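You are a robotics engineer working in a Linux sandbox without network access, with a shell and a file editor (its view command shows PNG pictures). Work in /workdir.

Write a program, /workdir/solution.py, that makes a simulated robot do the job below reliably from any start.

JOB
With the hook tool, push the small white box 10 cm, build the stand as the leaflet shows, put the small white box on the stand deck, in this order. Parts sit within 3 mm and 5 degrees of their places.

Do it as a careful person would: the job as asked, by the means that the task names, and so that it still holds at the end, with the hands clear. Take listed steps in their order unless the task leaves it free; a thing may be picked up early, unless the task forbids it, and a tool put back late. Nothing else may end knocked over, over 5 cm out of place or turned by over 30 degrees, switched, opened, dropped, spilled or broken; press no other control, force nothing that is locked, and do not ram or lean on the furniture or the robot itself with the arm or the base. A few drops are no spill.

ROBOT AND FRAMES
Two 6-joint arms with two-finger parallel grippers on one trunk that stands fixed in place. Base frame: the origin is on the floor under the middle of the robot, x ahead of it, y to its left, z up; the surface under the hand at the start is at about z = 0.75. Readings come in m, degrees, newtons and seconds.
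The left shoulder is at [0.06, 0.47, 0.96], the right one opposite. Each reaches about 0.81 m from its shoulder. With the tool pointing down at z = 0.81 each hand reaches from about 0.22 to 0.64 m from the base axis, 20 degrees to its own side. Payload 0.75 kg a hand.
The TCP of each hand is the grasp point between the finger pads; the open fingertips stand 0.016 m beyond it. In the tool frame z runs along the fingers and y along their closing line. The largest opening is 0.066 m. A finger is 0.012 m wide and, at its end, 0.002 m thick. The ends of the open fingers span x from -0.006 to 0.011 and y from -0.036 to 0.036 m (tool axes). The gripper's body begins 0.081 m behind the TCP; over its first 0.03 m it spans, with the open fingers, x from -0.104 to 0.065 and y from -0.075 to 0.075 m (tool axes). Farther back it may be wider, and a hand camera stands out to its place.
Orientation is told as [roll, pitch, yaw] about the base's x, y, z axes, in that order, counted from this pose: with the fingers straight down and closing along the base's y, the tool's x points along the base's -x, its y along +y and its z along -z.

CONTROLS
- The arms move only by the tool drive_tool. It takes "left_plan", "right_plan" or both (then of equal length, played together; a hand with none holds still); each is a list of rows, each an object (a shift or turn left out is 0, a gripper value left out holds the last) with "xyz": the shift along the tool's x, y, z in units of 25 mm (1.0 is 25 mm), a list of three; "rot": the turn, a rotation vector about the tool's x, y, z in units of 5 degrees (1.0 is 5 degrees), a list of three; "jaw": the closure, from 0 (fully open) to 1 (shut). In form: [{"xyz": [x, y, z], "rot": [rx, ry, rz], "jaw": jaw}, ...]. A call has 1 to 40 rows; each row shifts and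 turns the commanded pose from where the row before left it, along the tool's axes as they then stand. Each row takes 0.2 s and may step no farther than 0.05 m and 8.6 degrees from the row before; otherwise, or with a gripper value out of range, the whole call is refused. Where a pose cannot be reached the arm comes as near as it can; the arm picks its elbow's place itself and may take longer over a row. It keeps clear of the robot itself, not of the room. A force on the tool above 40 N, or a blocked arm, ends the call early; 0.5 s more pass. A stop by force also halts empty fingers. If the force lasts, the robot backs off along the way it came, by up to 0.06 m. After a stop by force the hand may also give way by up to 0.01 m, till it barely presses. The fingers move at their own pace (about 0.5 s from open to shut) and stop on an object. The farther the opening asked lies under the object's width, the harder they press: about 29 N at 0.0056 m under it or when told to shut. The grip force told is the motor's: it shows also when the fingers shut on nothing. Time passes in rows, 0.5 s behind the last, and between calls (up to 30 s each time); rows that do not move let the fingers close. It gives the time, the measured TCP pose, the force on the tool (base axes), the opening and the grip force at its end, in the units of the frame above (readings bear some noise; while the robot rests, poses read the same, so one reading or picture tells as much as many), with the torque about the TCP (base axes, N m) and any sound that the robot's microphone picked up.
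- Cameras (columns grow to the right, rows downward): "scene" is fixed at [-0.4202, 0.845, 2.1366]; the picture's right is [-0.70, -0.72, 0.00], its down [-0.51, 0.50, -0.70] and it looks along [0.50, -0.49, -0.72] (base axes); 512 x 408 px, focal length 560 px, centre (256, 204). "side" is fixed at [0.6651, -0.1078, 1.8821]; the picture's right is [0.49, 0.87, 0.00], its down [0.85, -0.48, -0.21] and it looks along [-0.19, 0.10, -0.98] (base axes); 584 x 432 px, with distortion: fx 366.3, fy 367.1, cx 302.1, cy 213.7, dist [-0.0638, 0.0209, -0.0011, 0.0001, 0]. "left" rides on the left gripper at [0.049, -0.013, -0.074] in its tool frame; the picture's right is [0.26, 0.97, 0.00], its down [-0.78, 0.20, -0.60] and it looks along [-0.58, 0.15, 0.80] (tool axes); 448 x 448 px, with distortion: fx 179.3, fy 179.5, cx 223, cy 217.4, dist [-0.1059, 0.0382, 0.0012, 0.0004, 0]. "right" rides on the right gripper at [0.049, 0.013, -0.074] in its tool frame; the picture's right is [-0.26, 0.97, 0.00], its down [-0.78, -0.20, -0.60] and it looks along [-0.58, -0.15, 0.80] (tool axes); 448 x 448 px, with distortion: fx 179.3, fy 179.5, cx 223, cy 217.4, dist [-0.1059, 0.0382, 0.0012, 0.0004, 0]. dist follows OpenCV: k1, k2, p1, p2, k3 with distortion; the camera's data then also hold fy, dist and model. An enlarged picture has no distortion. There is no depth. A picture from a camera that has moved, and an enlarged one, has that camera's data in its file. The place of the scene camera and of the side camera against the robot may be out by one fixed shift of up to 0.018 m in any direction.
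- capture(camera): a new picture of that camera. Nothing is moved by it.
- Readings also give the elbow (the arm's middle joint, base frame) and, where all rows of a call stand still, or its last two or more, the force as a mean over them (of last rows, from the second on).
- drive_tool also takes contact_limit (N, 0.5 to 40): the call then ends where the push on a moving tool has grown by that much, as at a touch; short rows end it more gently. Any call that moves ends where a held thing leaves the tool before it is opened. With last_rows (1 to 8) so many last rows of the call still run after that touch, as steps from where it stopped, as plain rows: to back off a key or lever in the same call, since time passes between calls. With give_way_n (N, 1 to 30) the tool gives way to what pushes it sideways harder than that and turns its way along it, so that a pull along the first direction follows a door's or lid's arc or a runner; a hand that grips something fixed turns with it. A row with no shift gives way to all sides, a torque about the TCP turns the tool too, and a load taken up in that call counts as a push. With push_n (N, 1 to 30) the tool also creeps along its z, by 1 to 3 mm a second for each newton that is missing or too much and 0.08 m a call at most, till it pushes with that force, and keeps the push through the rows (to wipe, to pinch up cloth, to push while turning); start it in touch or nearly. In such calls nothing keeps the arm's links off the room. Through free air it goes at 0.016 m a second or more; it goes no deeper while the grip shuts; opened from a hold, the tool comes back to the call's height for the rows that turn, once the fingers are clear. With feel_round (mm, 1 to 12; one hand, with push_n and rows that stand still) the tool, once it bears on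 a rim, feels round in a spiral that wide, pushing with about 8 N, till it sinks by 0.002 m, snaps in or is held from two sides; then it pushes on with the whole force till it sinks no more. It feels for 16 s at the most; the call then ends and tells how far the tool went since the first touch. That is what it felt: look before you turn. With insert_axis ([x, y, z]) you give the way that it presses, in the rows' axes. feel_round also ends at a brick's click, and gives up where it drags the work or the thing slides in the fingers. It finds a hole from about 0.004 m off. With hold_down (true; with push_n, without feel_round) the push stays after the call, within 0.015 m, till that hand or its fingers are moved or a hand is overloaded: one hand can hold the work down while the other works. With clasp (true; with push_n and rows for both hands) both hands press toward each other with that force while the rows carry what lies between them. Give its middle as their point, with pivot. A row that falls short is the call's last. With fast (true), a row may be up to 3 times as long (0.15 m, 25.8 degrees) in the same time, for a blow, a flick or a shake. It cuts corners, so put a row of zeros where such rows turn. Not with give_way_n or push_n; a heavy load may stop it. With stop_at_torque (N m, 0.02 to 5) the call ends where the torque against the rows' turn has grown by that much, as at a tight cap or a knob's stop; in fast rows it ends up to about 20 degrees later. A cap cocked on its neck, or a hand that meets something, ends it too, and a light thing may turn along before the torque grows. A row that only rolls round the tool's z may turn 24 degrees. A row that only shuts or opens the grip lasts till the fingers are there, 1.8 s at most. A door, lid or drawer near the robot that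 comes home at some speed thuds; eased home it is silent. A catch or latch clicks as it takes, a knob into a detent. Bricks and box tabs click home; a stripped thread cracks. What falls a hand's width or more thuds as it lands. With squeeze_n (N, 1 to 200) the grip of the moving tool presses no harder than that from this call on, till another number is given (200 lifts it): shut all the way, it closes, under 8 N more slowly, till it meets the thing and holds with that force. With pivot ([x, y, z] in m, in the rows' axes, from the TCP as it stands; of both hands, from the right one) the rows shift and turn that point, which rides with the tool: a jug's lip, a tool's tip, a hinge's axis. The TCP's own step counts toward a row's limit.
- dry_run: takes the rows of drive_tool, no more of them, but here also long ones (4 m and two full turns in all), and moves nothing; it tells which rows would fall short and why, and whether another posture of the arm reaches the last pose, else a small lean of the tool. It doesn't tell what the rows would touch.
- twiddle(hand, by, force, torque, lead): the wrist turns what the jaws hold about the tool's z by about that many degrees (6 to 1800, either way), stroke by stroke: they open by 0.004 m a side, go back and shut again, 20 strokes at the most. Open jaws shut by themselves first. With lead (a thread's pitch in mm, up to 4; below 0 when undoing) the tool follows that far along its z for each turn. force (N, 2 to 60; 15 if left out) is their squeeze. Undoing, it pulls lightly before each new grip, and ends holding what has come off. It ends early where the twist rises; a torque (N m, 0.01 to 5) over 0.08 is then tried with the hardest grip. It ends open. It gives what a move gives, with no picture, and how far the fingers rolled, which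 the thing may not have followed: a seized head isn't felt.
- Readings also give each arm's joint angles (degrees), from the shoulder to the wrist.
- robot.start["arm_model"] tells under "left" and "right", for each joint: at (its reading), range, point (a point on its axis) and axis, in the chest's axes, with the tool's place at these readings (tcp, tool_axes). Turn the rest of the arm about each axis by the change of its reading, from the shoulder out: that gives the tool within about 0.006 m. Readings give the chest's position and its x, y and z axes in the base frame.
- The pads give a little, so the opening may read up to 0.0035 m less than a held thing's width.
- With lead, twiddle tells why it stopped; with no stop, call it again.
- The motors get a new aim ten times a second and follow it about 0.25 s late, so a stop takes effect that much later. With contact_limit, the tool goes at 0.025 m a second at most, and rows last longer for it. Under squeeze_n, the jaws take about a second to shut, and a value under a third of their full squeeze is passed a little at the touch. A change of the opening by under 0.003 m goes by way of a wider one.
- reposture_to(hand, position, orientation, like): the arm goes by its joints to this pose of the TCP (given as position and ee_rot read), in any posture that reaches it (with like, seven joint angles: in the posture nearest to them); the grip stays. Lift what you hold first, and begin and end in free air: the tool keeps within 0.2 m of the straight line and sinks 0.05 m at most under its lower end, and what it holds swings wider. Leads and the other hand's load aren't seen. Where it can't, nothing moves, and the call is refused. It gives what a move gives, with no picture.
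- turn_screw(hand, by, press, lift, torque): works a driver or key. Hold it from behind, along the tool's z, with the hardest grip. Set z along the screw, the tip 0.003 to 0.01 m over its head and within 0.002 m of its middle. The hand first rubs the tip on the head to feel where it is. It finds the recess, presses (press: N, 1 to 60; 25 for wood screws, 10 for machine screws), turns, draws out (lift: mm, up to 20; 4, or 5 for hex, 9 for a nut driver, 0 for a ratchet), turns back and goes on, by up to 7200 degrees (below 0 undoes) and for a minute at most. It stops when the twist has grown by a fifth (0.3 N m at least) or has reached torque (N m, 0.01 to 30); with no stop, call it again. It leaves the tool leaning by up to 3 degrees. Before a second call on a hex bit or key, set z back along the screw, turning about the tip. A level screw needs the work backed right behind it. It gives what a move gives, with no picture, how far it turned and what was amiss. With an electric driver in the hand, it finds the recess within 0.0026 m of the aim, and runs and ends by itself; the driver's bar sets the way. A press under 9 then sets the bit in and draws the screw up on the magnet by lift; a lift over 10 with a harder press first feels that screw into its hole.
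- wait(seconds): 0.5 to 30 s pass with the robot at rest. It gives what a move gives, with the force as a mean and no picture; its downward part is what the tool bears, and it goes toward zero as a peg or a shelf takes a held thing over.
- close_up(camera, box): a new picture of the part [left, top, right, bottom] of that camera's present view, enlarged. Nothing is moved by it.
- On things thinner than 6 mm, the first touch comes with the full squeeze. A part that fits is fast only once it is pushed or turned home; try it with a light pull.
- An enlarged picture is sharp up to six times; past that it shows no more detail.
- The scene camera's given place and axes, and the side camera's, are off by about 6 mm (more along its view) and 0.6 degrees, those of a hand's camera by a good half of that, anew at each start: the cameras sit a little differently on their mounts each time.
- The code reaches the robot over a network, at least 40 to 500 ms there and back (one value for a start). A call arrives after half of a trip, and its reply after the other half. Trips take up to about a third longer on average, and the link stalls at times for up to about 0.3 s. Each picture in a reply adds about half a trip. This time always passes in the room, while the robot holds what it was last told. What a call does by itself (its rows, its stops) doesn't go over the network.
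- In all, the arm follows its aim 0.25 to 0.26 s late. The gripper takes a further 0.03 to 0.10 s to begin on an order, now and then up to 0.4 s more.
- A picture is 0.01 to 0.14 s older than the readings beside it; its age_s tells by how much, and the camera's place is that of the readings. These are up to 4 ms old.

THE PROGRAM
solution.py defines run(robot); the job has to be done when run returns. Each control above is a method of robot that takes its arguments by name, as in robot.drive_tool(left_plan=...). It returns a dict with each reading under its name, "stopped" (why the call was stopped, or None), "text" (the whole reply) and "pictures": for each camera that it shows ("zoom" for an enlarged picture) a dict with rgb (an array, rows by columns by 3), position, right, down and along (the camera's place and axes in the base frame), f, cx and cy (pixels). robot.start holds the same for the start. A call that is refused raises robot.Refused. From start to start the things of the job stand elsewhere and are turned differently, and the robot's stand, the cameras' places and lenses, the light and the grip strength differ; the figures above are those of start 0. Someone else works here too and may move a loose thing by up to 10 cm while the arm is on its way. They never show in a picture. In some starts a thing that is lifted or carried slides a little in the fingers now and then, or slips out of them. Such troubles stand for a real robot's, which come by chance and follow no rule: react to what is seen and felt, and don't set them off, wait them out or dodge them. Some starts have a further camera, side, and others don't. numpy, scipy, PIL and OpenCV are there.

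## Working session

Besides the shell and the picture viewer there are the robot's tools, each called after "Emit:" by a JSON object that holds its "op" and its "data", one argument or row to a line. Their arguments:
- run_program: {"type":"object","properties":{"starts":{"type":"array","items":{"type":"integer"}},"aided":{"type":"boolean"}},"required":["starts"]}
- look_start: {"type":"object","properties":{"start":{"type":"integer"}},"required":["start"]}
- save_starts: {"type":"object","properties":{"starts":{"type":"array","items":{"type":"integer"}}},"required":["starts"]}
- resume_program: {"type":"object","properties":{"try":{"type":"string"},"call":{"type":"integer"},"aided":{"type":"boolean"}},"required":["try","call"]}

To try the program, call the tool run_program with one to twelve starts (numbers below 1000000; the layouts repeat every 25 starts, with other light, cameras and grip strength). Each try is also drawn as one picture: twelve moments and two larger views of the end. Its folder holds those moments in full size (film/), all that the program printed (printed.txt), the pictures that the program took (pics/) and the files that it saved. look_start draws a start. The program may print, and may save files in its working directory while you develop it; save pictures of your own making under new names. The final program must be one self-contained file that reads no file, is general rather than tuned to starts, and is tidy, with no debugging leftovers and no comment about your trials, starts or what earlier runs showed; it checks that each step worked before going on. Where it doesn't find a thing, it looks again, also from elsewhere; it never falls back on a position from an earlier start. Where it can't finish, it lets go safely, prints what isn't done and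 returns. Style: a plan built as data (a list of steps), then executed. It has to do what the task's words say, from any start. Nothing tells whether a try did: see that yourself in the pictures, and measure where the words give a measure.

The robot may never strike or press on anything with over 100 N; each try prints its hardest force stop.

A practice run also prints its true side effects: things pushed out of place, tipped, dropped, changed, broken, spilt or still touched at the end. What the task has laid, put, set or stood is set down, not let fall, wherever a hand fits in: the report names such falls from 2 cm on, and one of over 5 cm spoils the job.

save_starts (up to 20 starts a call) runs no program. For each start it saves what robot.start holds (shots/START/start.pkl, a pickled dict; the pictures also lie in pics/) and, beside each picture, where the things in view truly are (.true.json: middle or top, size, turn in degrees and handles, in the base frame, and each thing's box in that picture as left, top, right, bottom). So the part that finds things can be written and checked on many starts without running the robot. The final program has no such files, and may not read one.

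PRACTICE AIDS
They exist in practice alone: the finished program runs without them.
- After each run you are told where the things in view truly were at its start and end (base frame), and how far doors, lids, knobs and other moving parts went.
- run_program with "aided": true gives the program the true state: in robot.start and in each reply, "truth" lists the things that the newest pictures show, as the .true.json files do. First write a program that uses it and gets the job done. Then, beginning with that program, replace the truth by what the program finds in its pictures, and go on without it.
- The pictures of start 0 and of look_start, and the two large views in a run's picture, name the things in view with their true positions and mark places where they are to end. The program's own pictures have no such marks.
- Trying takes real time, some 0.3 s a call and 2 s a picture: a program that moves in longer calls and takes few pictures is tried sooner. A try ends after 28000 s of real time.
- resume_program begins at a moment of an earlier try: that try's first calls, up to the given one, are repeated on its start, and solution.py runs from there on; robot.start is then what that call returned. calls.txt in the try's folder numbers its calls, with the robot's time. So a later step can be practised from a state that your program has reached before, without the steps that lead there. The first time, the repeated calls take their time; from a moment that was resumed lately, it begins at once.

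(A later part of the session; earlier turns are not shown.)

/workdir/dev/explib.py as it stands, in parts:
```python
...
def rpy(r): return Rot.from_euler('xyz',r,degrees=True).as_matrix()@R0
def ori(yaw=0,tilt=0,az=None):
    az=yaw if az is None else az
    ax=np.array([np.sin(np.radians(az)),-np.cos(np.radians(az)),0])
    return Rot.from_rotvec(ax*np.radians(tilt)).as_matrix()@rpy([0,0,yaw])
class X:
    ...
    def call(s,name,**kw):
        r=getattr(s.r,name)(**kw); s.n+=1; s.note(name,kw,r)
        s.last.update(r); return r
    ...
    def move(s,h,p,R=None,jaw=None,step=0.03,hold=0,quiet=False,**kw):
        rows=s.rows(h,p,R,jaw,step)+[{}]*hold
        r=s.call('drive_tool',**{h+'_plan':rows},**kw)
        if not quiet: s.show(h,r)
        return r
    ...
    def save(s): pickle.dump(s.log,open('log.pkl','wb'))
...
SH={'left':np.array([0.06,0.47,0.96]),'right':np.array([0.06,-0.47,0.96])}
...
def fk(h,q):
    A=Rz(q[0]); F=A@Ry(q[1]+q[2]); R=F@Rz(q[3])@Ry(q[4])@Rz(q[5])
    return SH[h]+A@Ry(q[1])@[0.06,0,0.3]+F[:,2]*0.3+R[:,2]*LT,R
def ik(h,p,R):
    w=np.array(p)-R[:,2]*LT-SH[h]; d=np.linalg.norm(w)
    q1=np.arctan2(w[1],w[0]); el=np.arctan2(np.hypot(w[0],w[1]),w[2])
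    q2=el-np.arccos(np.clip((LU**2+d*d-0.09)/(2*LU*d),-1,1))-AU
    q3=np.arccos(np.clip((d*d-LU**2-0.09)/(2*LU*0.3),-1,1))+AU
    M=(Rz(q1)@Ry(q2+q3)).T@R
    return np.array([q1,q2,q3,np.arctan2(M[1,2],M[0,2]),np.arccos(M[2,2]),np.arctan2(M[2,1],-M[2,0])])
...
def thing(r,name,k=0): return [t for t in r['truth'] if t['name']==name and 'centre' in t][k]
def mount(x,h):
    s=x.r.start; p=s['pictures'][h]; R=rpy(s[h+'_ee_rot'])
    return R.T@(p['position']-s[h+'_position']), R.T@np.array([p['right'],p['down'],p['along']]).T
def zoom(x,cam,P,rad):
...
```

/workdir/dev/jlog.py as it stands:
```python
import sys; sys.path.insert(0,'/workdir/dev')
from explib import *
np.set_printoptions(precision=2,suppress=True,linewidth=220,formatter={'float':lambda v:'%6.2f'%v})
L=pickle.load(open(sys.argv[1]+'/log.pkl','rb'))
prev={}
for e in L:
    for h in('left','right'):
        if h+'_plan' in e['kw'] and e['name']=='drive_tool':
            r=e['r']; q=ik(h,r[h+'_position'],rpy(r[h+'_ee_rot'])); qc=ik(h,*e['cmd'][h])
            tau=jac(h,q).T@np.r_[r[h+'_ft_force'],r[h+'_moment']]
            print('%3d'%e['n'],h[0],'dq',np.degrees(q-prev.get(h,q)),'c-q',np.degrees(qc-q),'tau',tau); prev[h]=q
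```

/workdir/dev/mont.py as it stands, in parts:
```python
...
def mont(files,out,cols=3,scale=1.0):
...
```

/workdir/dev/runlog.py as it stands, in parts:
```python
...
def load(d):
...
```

View /tmp/a.png

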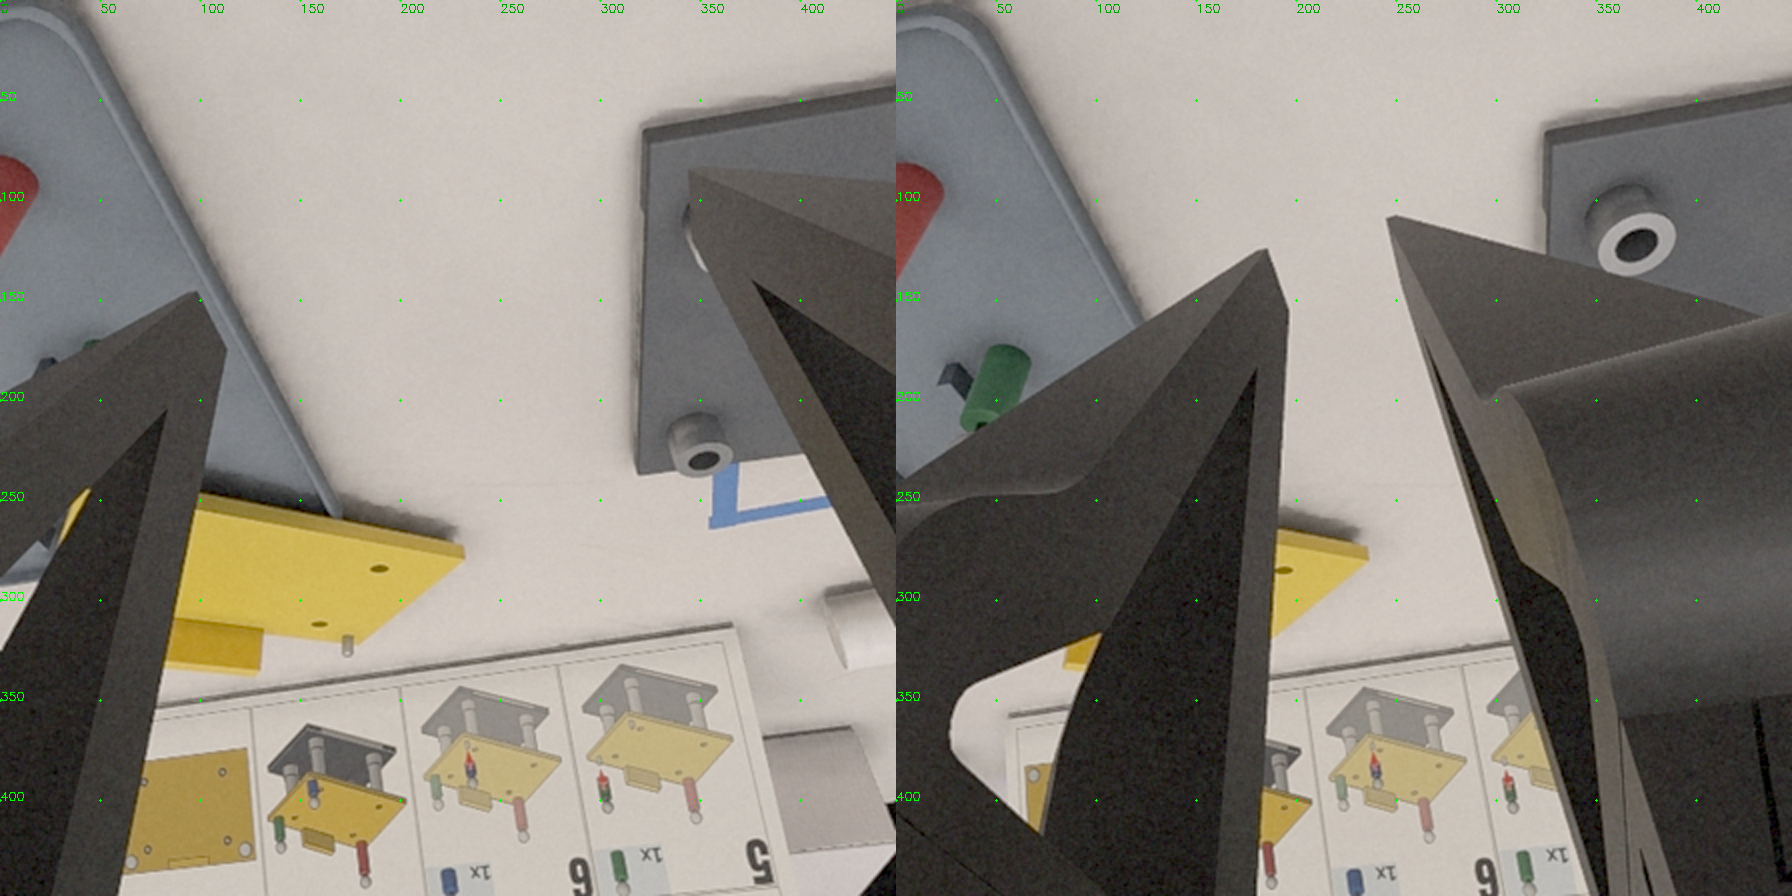

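```bash
cd /workdir; cat dev/explib.py - > solution.py <<'E'
def run(robot):
    x=X(robot); rng=np.random.default_rng(1)
    def sync(h,p,rot):
        x.call('reposture_to',hand=h,position=list(p),orientation=list(rot)); x.cmd[h]=(np.array(p),rpy(rot))
    try:
        for h,s in(('left',1),('right',-1)):
            x.move(h,[0.30,0.45*s,1.06],ori(0),quiet=True); sync(h,[0.30,0.47*s,1.06],[0,0,0])
        for cam in('scene','side'):
          for nm,rad in[('stand deck',.1),('hook tool',.25),('small white box',.06),('stand leg',.05),('red marker post',.04),('green marker post',.04),('blue marker post',.04)]:
            zoom(x,cam,thing(robot.start,nm)['centre'],rad)
        for h,s in(('left',1),('right',-1)):
            x.move(h,[0.3,0.17*s,0.93],ori(-20*s,0),hold=2,quiet=True)
            for jaw in(0,0.4,0.75):
                x.move(h,x.cmd[h][0],jaw=jaw,hold=4,quiet=True); x.call('close_up',camera=h,box=[124,130,324,330])
            x.call('close_up',camera=h,box=[0,0,448,448])
            for P,tilt in [([0.36,0.0,0.90],25),([0.4,0.35*s,0.92],10)]:
                P=np.array(P); az=np.degrees(np.arctan2(*(P-SH[h])[1::-1])); R=ori(az,tilt); q=ik(h,P,R)
                x.move(h,P,R,jaw=0,hold=2,quiet=True)
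                for k in range(6):
                    sg=rng.choice([-1,1],6) if k%2==0 else -sg
                    for a in(1.2,1.6,1.6) if k<2 else (1.2,1.3,1.4):
                        x.move(h,*fk(h,q+np.radians(a)*sg*[.6,1.2,.8,1,.8,1]),quiet=True,hold=1 if k>=4 else 0)
            names=[('stand deck',.11,.2),('blue marker post',.035,.17),('green marker post',.04,.18),('red marker post',.05,.18)] if h=='right' else [('stand leg',.055,.2),('small white box',.07,.25),('hook tool',.3,.36)]
            t,C=mount(x,h)
            for nm,rad,d in names:
                B=np.array(thing(robot.start,nm)['centre']); az=np.degrees(np.arctan2(*(B-SH[h])[1::-1]))
                for yaw in(-35,35) if nm!='stand deck' else (-80,0,80):
                    far=np.linalg.norm((B-SH[h])[:2])
                    R=ori(az+yaw,30 if far>.6 else 18,az+yaw*(0.2 if far>.6 else 1)); ray=R@np.array([-0.4,0.1*s,0.91])
                    x.move(h,B-ray*d-R@t,R,hold=3,quiet=True); zoom(x,h,B,rad)
            x.move(h,[0.30,0.47*s,1.06],ori(0),quiet=True)
    finally: x.save()
E
```

```text
(no output)
```

Emit:
{"op": "run_program", "data": {
  "starts": [12,3,19],
  "aided": true
}}

```text
start 12: the program ran to its end; ended at 157 s after 142 calls; force stops 0; side effects: none; picture: runs/006_start12/film.png
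truly, at the start (base frame, m): hook tool middle [0.718, 0.279, 0.771], turned -85.0 degrees; small white box middle [0.691, 0.42, 0.784], turned -83.0 degrees; stand base middle [0.42, -0.045, 0.764], turned 124.0 degrees; stand deck middle [0.428, -0.239, 0.78], turned -167.0 degrees; stand leg middle [0.445, 0.458, 0.794], turned -100.0 degrees; stand leg middle [0.427, 0.356, 0.794], turned -100.0 degrees; stand leg middle [0.337, 0.478, 0.794], turned -100.0 degrees; stand leg middle [0.318, 0.376, 0.794], turned -100.0 degrees; red marker post middle [0.29, -0.27, 0.787], turned -90.0 degrees; green marker post middle [0.303, -0.36, 0.78], turned -100.0 degrees; blue marker post middle [0.277, -0.197, 0.758], turned 140.0 degrees; stand deck top [0.427, -0.236, 0.771], turned -167.0 degrees; deck tray middle [0.365, -0.33, 0.758], turned -90.0 degrees; leg tray middle [0.382, 0.417, 0.76], turned -100.0 degrees
truly, at the end (base frame, m): hook tool middle [0.718, 0.279, 0.771], turned -85.0 degrees; small white box middle [0.691, 0.42, 0.784], turned -83.0 degrees; stand base middle [0.42, -0.045, 0.764], turned 124.0 degrees; stand deck middle [0.428, -0.239, 0.78], turned -167.0 degrees; stand leg middle [0.445, 0.458, 0.794], turned -100.0 degrees; stand leg middle [0.427, 0.356, 0.794], turned -100.0 degrees; stand leg middle [0.337, 0.478, 0.794], turned -100.0 degrees; stand leg middle [0.318, 0.376, 0.794], turned -100.0 degrees; red marker post middle [0.285, -0.281, 0.788], turned -87.0 degrees; green marker post middle [0.303, -0.36, 0.78], turned -100.0 degrees; blue marker post middle [0.277, -0.197, 0.758], turned 140.0 degrees; stand deck top [0.427, -0.236, 0.771], turned -167.0 degrees; leg tray middle [0.382, 0.417, 0.76], turned -100.0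 degrees; deck tray middle [0.365, -0.33, 0.758], turned -90.0 degrees; table scale tare button middle [0.444, 0.62, 0.769], slid to -0.0 (shut 0.0, open 0.002); table scale middle [0.53, 0.675, 0.759], turned -90.0 degrees
truly, parts that move: table scale tare button slides from 0 (shut) to 2 (open) mm: -0 at the start, -0 to -0 on the way, -0 at the end

start 3: the program ran to its end; ended at 159 s after 142 calls; force stops 0; side effects: none; picture: runs/006_start3/film.png
truly, at the start (base frame, m): hook tool middle [0.828, 0.224, 0.771], turned -80.0 degrees; small white box middle [0.554, 0.174, 0.784], turned 46.0 degrees; stand base middle [0.497, -0.034, 0.764], turned 61.0 degrees; stand deck middle [0.577, -0.356, 0.78], turned 129.0 degrees; stand leg middle [0.53, 0.477, 0.794], turned -79.0 degrees; stand leg middle [0.549, 0.375, 0.794], turned -79.0 degrees; stand leg middle [0.422, 0.457, 0.794], turned -79.0 degrees; stand leg middle [0.441, 0.354, 0.794], turned -79.0 degrees; red marker post middle [0.381, -0.267, 0.787], turned -86.0 degrees; green marker post middle [0.414, -0.172, 0.776], turned 179.0 degrees; blue marker post middle [0.451, -0.489, 0.77], turned -102.0 degrees; stand deck top [0.579, -0.353, 0.771], turned 129.0 degrees; leg tray middle [0.485, 0.416, 0.76], turned -79.0 degrees; deck tray middle [0.461, -0.322, 0.758], turned -86.0 degrees
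truly, at the end (base frame, m): hook tool middle [0.828, 0.224, 0.771], turned -80.0 degrees; small white box middle [0.554, 0.174, 0.784], turned 46.0 degrees; stand base middle [0.497, -0.034, 0.764], turned 61.0 degrees; stand deck middle [0.577, -0.356, 0.78], turned 129.0 degrees; stand leg middle [0.53, 0.477, 0.794], turned -79.0 degrees; stand leg middle [0.549, 0.375, 0.794], turned -79.0 degrees; stand leg middle [0.422, 0.457, 0.794], turned -79.0 degrees; stand leg middle [0.441, 0.354, 0.794], turned -79.0 degrees; red marker post middle [0.381, -0.267, 0.787], turned -86.0 degrees; green marker post middle [0.414, -0.172, 0.776], turned 179.0 degrees; blue marker post middle [0.451, -0.489, 0.77], turned -102.0 degrees; stand deck top [0.579, -0.353, 0.771], turned 129.0 degrees; leg tray middle [0.485, 0.416, 0.76], turned -79.0 degrees; deck tray middle [0.461, -0.322, 0.758], turned -86.0 degrees; table scale tare button middle [0.544, 0.62, 0.769], slid to -0.0 (shut 0.0, open 0.002)
truly, parts that move: table scale tare button slides from 0 (shut) to 2 (open) mm: -0 at the start, -0 to -0 on the way, -0 at the end; test lamp switch turns from -7 (shut) to 7 (open) degrees: 7 at the start, 7 to 7 on the way, 7 at the end

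start 19: the program ran to its end; ended at 197 s after 142 calls; force stops 0; side effects: none; picture: runs/006_start19/film.png
truly, at the start (base frame, m): hook tool middle [0.708, 0.252, 0.771], turned -82.0 degrees; small white box middle [0.712, 0.293, 0.784], turned -78.0 degrees; stand base middle [0.434, 0.046, 0.764], turned 100.0 degrees; stand deck middle [0.437, -0.412, 0.782], turned 59.0 degrees; stand leg middle [0.439, 0.461, 0.794], turned -87.0 degrees; stand leg middle [0.444, 0.357, 0.794], turned -87.0 degrees; stand leg middle [0.329, 0.456, 0.794], turned -87.0 degrees; stand leg middle [0.334, 0.352, 0.794], turned -87.0 degrees; red marker post middle [0.296, -0.293, 0.787], turned -96.0 degrees; green marker post middle [0.299, -0.132, 0.776], turned -179.0 degrees; blue marker post middle [0.336, -0.179, 0.77], turned 123.0 degrees; stand deck top [0.441, -0.414, 0.773], turned 59.0 degrees; leg tray middle [0.387, 0.406, 0.76], turned -87.0 degrees; deck tray middle [0.364, -0.361, 0.758], turned -96.0 degrees
truly, at the end (base frame, m): hook tool middle [0.708, 0.252, 0.771], turned -82.0 degrees; small white box middle [0.712, 0.293, 0.784], turned -78.0 degrees; stand base middle [0.434, 0.046, 0.764], turned 100.0 degrees; stand deck middle [0.437, -0.412, 0.782], turned 59.0 degrees; stand leg middle [0.439, 0.461, 0.794], turned -87.0 degrees; stand leg middle [0.444, 0.357, 0.794], turned -87.0 degrees; stand leg middle [0.329, 0.456, 0.794], turned -87.0 degrees; stand leg middle [0.334, 0.352, 0.794], turned -87.0 degrees; red marker post middle [0.296, -0.293, 0.787], turned -96.0 degrees; green marker post middle [0.299, -0.132, 0.776], turned -179.0 degrees; blue marker post middle [0.336, -0.179, 0.77], turned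 123.0 degrees; stand deck top [0.441, -0.414, 0.773], turned 59.0 degrees; leg tray middle [0.387, 0.406, 0.76], turned -87.0 degrees; deck tray middle [0.364, -0.361, 0.758], turned -96.0 degrees; table scale tare button middle [0.444, 0.62, 0.769], slid to -0.0 (shut 0.0, open 0.002); table scale middle [0.53, 0.675, 0.759], turned -90.0 degrees
truly, parts that move: table scale tare button slides from 0 (shut) to 2 (open) mm: -0 at the start, -0 to -0 on the way, -0 at the end; test lamp switch turns from -7 (shut) to 7 (open) degrees: 7 at the start, 7 to 7 on the way, 7 at the end
```

```bash
cd /workdir; python3 dev/jlog.py runs/006_start12 | sed -n '7,26p' | cut -c1-105; cat > dev/fric.py <<'E'
import sys; sys.path.insert(0,'/workdir/dev')
from explib import *; import glob
np.set_printoptions(linewidth=220,formatter={'float':lambda v:'%5.2f'%v})
for d in sorted(glob.glob('runs/006_*')):
    L=pickle.load(open(d+'/log.pkl','rb')); print(d,[e['n'] for e in L if e['r']['stopped']])
    for h in SH:
        D=[]
        for e in L:
            if h+'_plan' in e['kw']:
                r=e['r']; q=ik(h,r[h+'_position'],rpy(r[h+'_ee_rot'])); D.append((q,ik(h,*e['cmd'][h])))
        D=np.degrees(np.array(D))
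        for a in(6,25):
            q=D[a:a+18,0]; c=D[a:a+18,1]; sg=np.sign(c-D[a-1,1]); e=c-q; k=np.arange(18)%3>0
            hi=np.ma.array(e,mask=~((sg>0)&k[:,None])); lo=np.ma.array(e,mask=~((sg<0)&k[:,None]))
            print(' ',h[0],'lo',lo.mean(0).data,'hi',hi.mean(0).data,'sd',(lo.std(0).data+hi.std(0).data)/2)
E
python3 dev/fric.py
```

```text
 27 l dq [ -5.83  19.02 -18.92   0.28 -24.59  31.19] c-q [ -0.16  -0.05  -1.35  -0.20  -0.00   0.22] tau 
 28 l dq [ -0.72   1.50  -0.01   0.76  -0.69  -0.59] c-q [ -0.16  -0.11  -0.38   0.24  -0.28  -0.39] tau 
 29 l dq [ -0.25   0.58   0.20   0.31  -0.58  -0.46] c-q [ -0.16  -0.20  -0.26   0.34  -0.02  -0.33] tau 
 30 l dq [ -0.05   0.03   0.05   0.18  -0.08  -0.19] c-q [ -0.11  -0.24  -0.31   0.15   0.06  -0.14] tau 
 31 l dq [  1.25  -1.08  -1.77  -2.17   2.14   2.20] c-q [  0.33  -2.52  -0.78  -0.48   0.16   0.46] tau 
 32 l dq [  0.30  -0.41  -0.64  -0.44   0.95   0.58] c-q [  0.27  -2.60  -0.46  -0.44  -0.48   0.28] tau 
 33 l dq [  0.13  -0.06  -0.03  -0.31  -0.00   0.25] c-q [  0.14  -2.53  -0.43  -0.13  -0.47   0.03] tau 
 34 l dq [ -0.05   0.79   0.30   0.48  -0.74  -2.77] c-q [ -0.05   0.04  -0.41  -0.21  -0.06   0.00] tau 
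 35 l dq [  0.01   0.37   0.02  -0.55   0.10   0.31] c-q [ -0.00  -0.21  -0.51   0.24  -0.08  -0.41] tau 
 36 l dq [  0.02   0.14  -0.04  -0.05  -0.01  -0.13] c-q [  0.04  -0.23  -0.55   0.19   0.01  -0.38] tau 
 37 l dq [ -1.44  -0.92   1.83   2.51  -1.99   1.90] c-q [ -0.08  -2.43  -0.30   0.28  -0.08   0.32] tau 
 38 l dq [ -0.09  -0.14   0.04   0.23  -0.01  -0.08] c-q [ -0.05  -2.41  -0.26   0.15  -0.16   0.50] tau 
 39 l dq [  0.00  -0.21   0.15   0.05  -0.15   0.33] c-q [ -0.11  -2.33  -0.33   0.20  -0.09   0.27] tau 
 40 l dq [ -0.03   0.91  -1.64  -2.14   2.17  -0.09] c-q [  0.03  -0.12  -0.77  -0.26  -0.18   0.15] tau 
 41 l dq [  0.02   0.21  -0.12  -0.15   0.01   0.13] c-q [ -0.04  -0.21  -0.72  -0.21  -0.11   0.13] tau 
 42 l dq [ -0.02   0.04  -0.07   0.07   0.03  -0.16] c-q [ -0.08  -0.13  -0.74  -0.37  -0.06   0.39] tau 
 43 l dq [  1.54  -0.94   1.55   1.82  -1.71  -1.66] c-q [ -0.06  -2.31  -0.21   0.41  -0.43  -0.55] tau 
 44 l dq [  0.02  -0.09   0.09   0.41  -0.19  -0.47] c-q [ -0.02  -2.34  -0.21   0.10  -0.32  -0.18] tau 
 45 l dq [  0.01  -0.08   0.12   0.00  -0.14   0.00] c-q [  0.03  -2.38  -0.25   0.20  -0.25  -0.28] tau 
 46 l dq [ 36.80 -27.42  32.88  -1.13   9.73   0.74] c-q [  0.40  -1.35  -0.11  -0.07   0.06   0.38] tau 
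runs/006_start12 []
  l lo [-0.09 -2.43 -0.57 -0.12 -0.13 -0.29] hi [ 0.08 -0.20 -0.27  0.19 -0.20  0.26] sd [ 0.07  0.07  0.08  0.17  0.16  0.13]
  l lo [-0.14 -1.74 -0.46 -0.16 -0.24 -0.04] hi [ 0.12 -0.23 -0.05  0.12  0.20  0.02] sd [ 0.08  0.12  0.13  0.20  0.15  0.12]
  r lo [-0.12 -2.45 -0.48 -0.24 -0.37 -0.15] hi [ 0.05 -0.32 -0.17  0.18  0.13  0.11] sd [ 0.09  0.16  0.18  0.14  0.18  0.15]
  r lo [-0.09 -1.88 -0.57 -0.20 -0.41 -0.11] hi [ 0.09 -0.16  0.25  0.28 -0.01  0.20] sd [ 0.12  0.16  0.22  0.14  0.15  0.26]
runs/006_start19 []
  l lo [-0.17 -2.55 -0.68 -0.18 -0.38 -0.31] hi [ 0.09 -0.08  0.18  0.28 -0.09  0.26] sd [ 0.09  0.12  0.15  0.18  0.12  0.19]
  l lo [-0.07 -1.68 -0.78 -0.10 -0.26 -0.08] hi [ 0.17  0.03 -0.11  0.07  0.21  0.24] sd [ 0.08  0.07  0.08  0.12  0.12  0.19]
  r lo [-0.02 -2.43 -0.53 -0.13 -0.38  0.04] hi [ 0.15 -0.39 -0.08 -0.11  0.10  0.28] sd [ 0.07  0.19  0.15  0.21  0.18  0.26]
  r lo [-0.13 -1.90 -0.44 -0.13 -0.39  0.02] hi [ 0.22 -0.20  0.22  0.06 -0.00  0.24] sd [ 0.11  0.17  0.19  0.10  0.17  0.12]
runs/006_start3 []
  l lo [-0.13 -2.67 -0.77 -0.05 -0.19 -0.19] hi [ 0.03 -0.13 -0.17  0.20  0.19  0.10] sd [ 0.04  0.12  0.14  0.20  0.11  0.20]
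  l lo [-0.08 -1.88 -0.66 -0.17 -0.21 -0.09] hi [ 0.02  0.06 -0.13  0.18  0.19  0.02] sd [ 0.12  0.08  0.14  0.09  0.13  0.14]
  r lo [ 0.01 -2.45 -0.61 -0.08 -0.31  0.05] hi [ 0.10 -0.39 -0.01  0.04  0.10 -0.02] sd [ 0.06  0.11  0.19  0.23  0.15  0.18]
  r lo [-0.10 -1.88 -0.53 -0.25 -0.47 -0.24] hi [ 0.09 -0.21  0.20  0.27 -0.05  0.29] sd [ 0.11  0.11  0.14  0.13  0.12  0.12]
```

```bash
cd /workdir
python3 - <<'E'
import sys; sys.path.insert(0,'/workdir/dev')
from explib import *; from runlog import *; from mont import mont
L,P=load('runs/006_start12')
print([(i,e['cam']) for i,e in enumerate(P)][14:])
mont([P[i]['pic']['file'] for i in [1,3,4,18,19,20,22,28,29,31,32,33]],'/tmp/a.png',4,0.85)
E
```

```text
[(14, 'left'), (15, 'left'), (16, 'left'), (17, 'left'), (18, 'left'), (19, 'left'), (20, 'left'), (21, 'left'), (22, 'left'), (23, 'left'), (24, 'right'), (25, 'right'), (26, 'right'), (27, 'right'), (28, 'right'), (29, 'right'), (30, 'right'), (31, 'right'), (32, 'right'), (33, 'right'), (34, 'right'), (35, 'right'), (36, 'right')]
```

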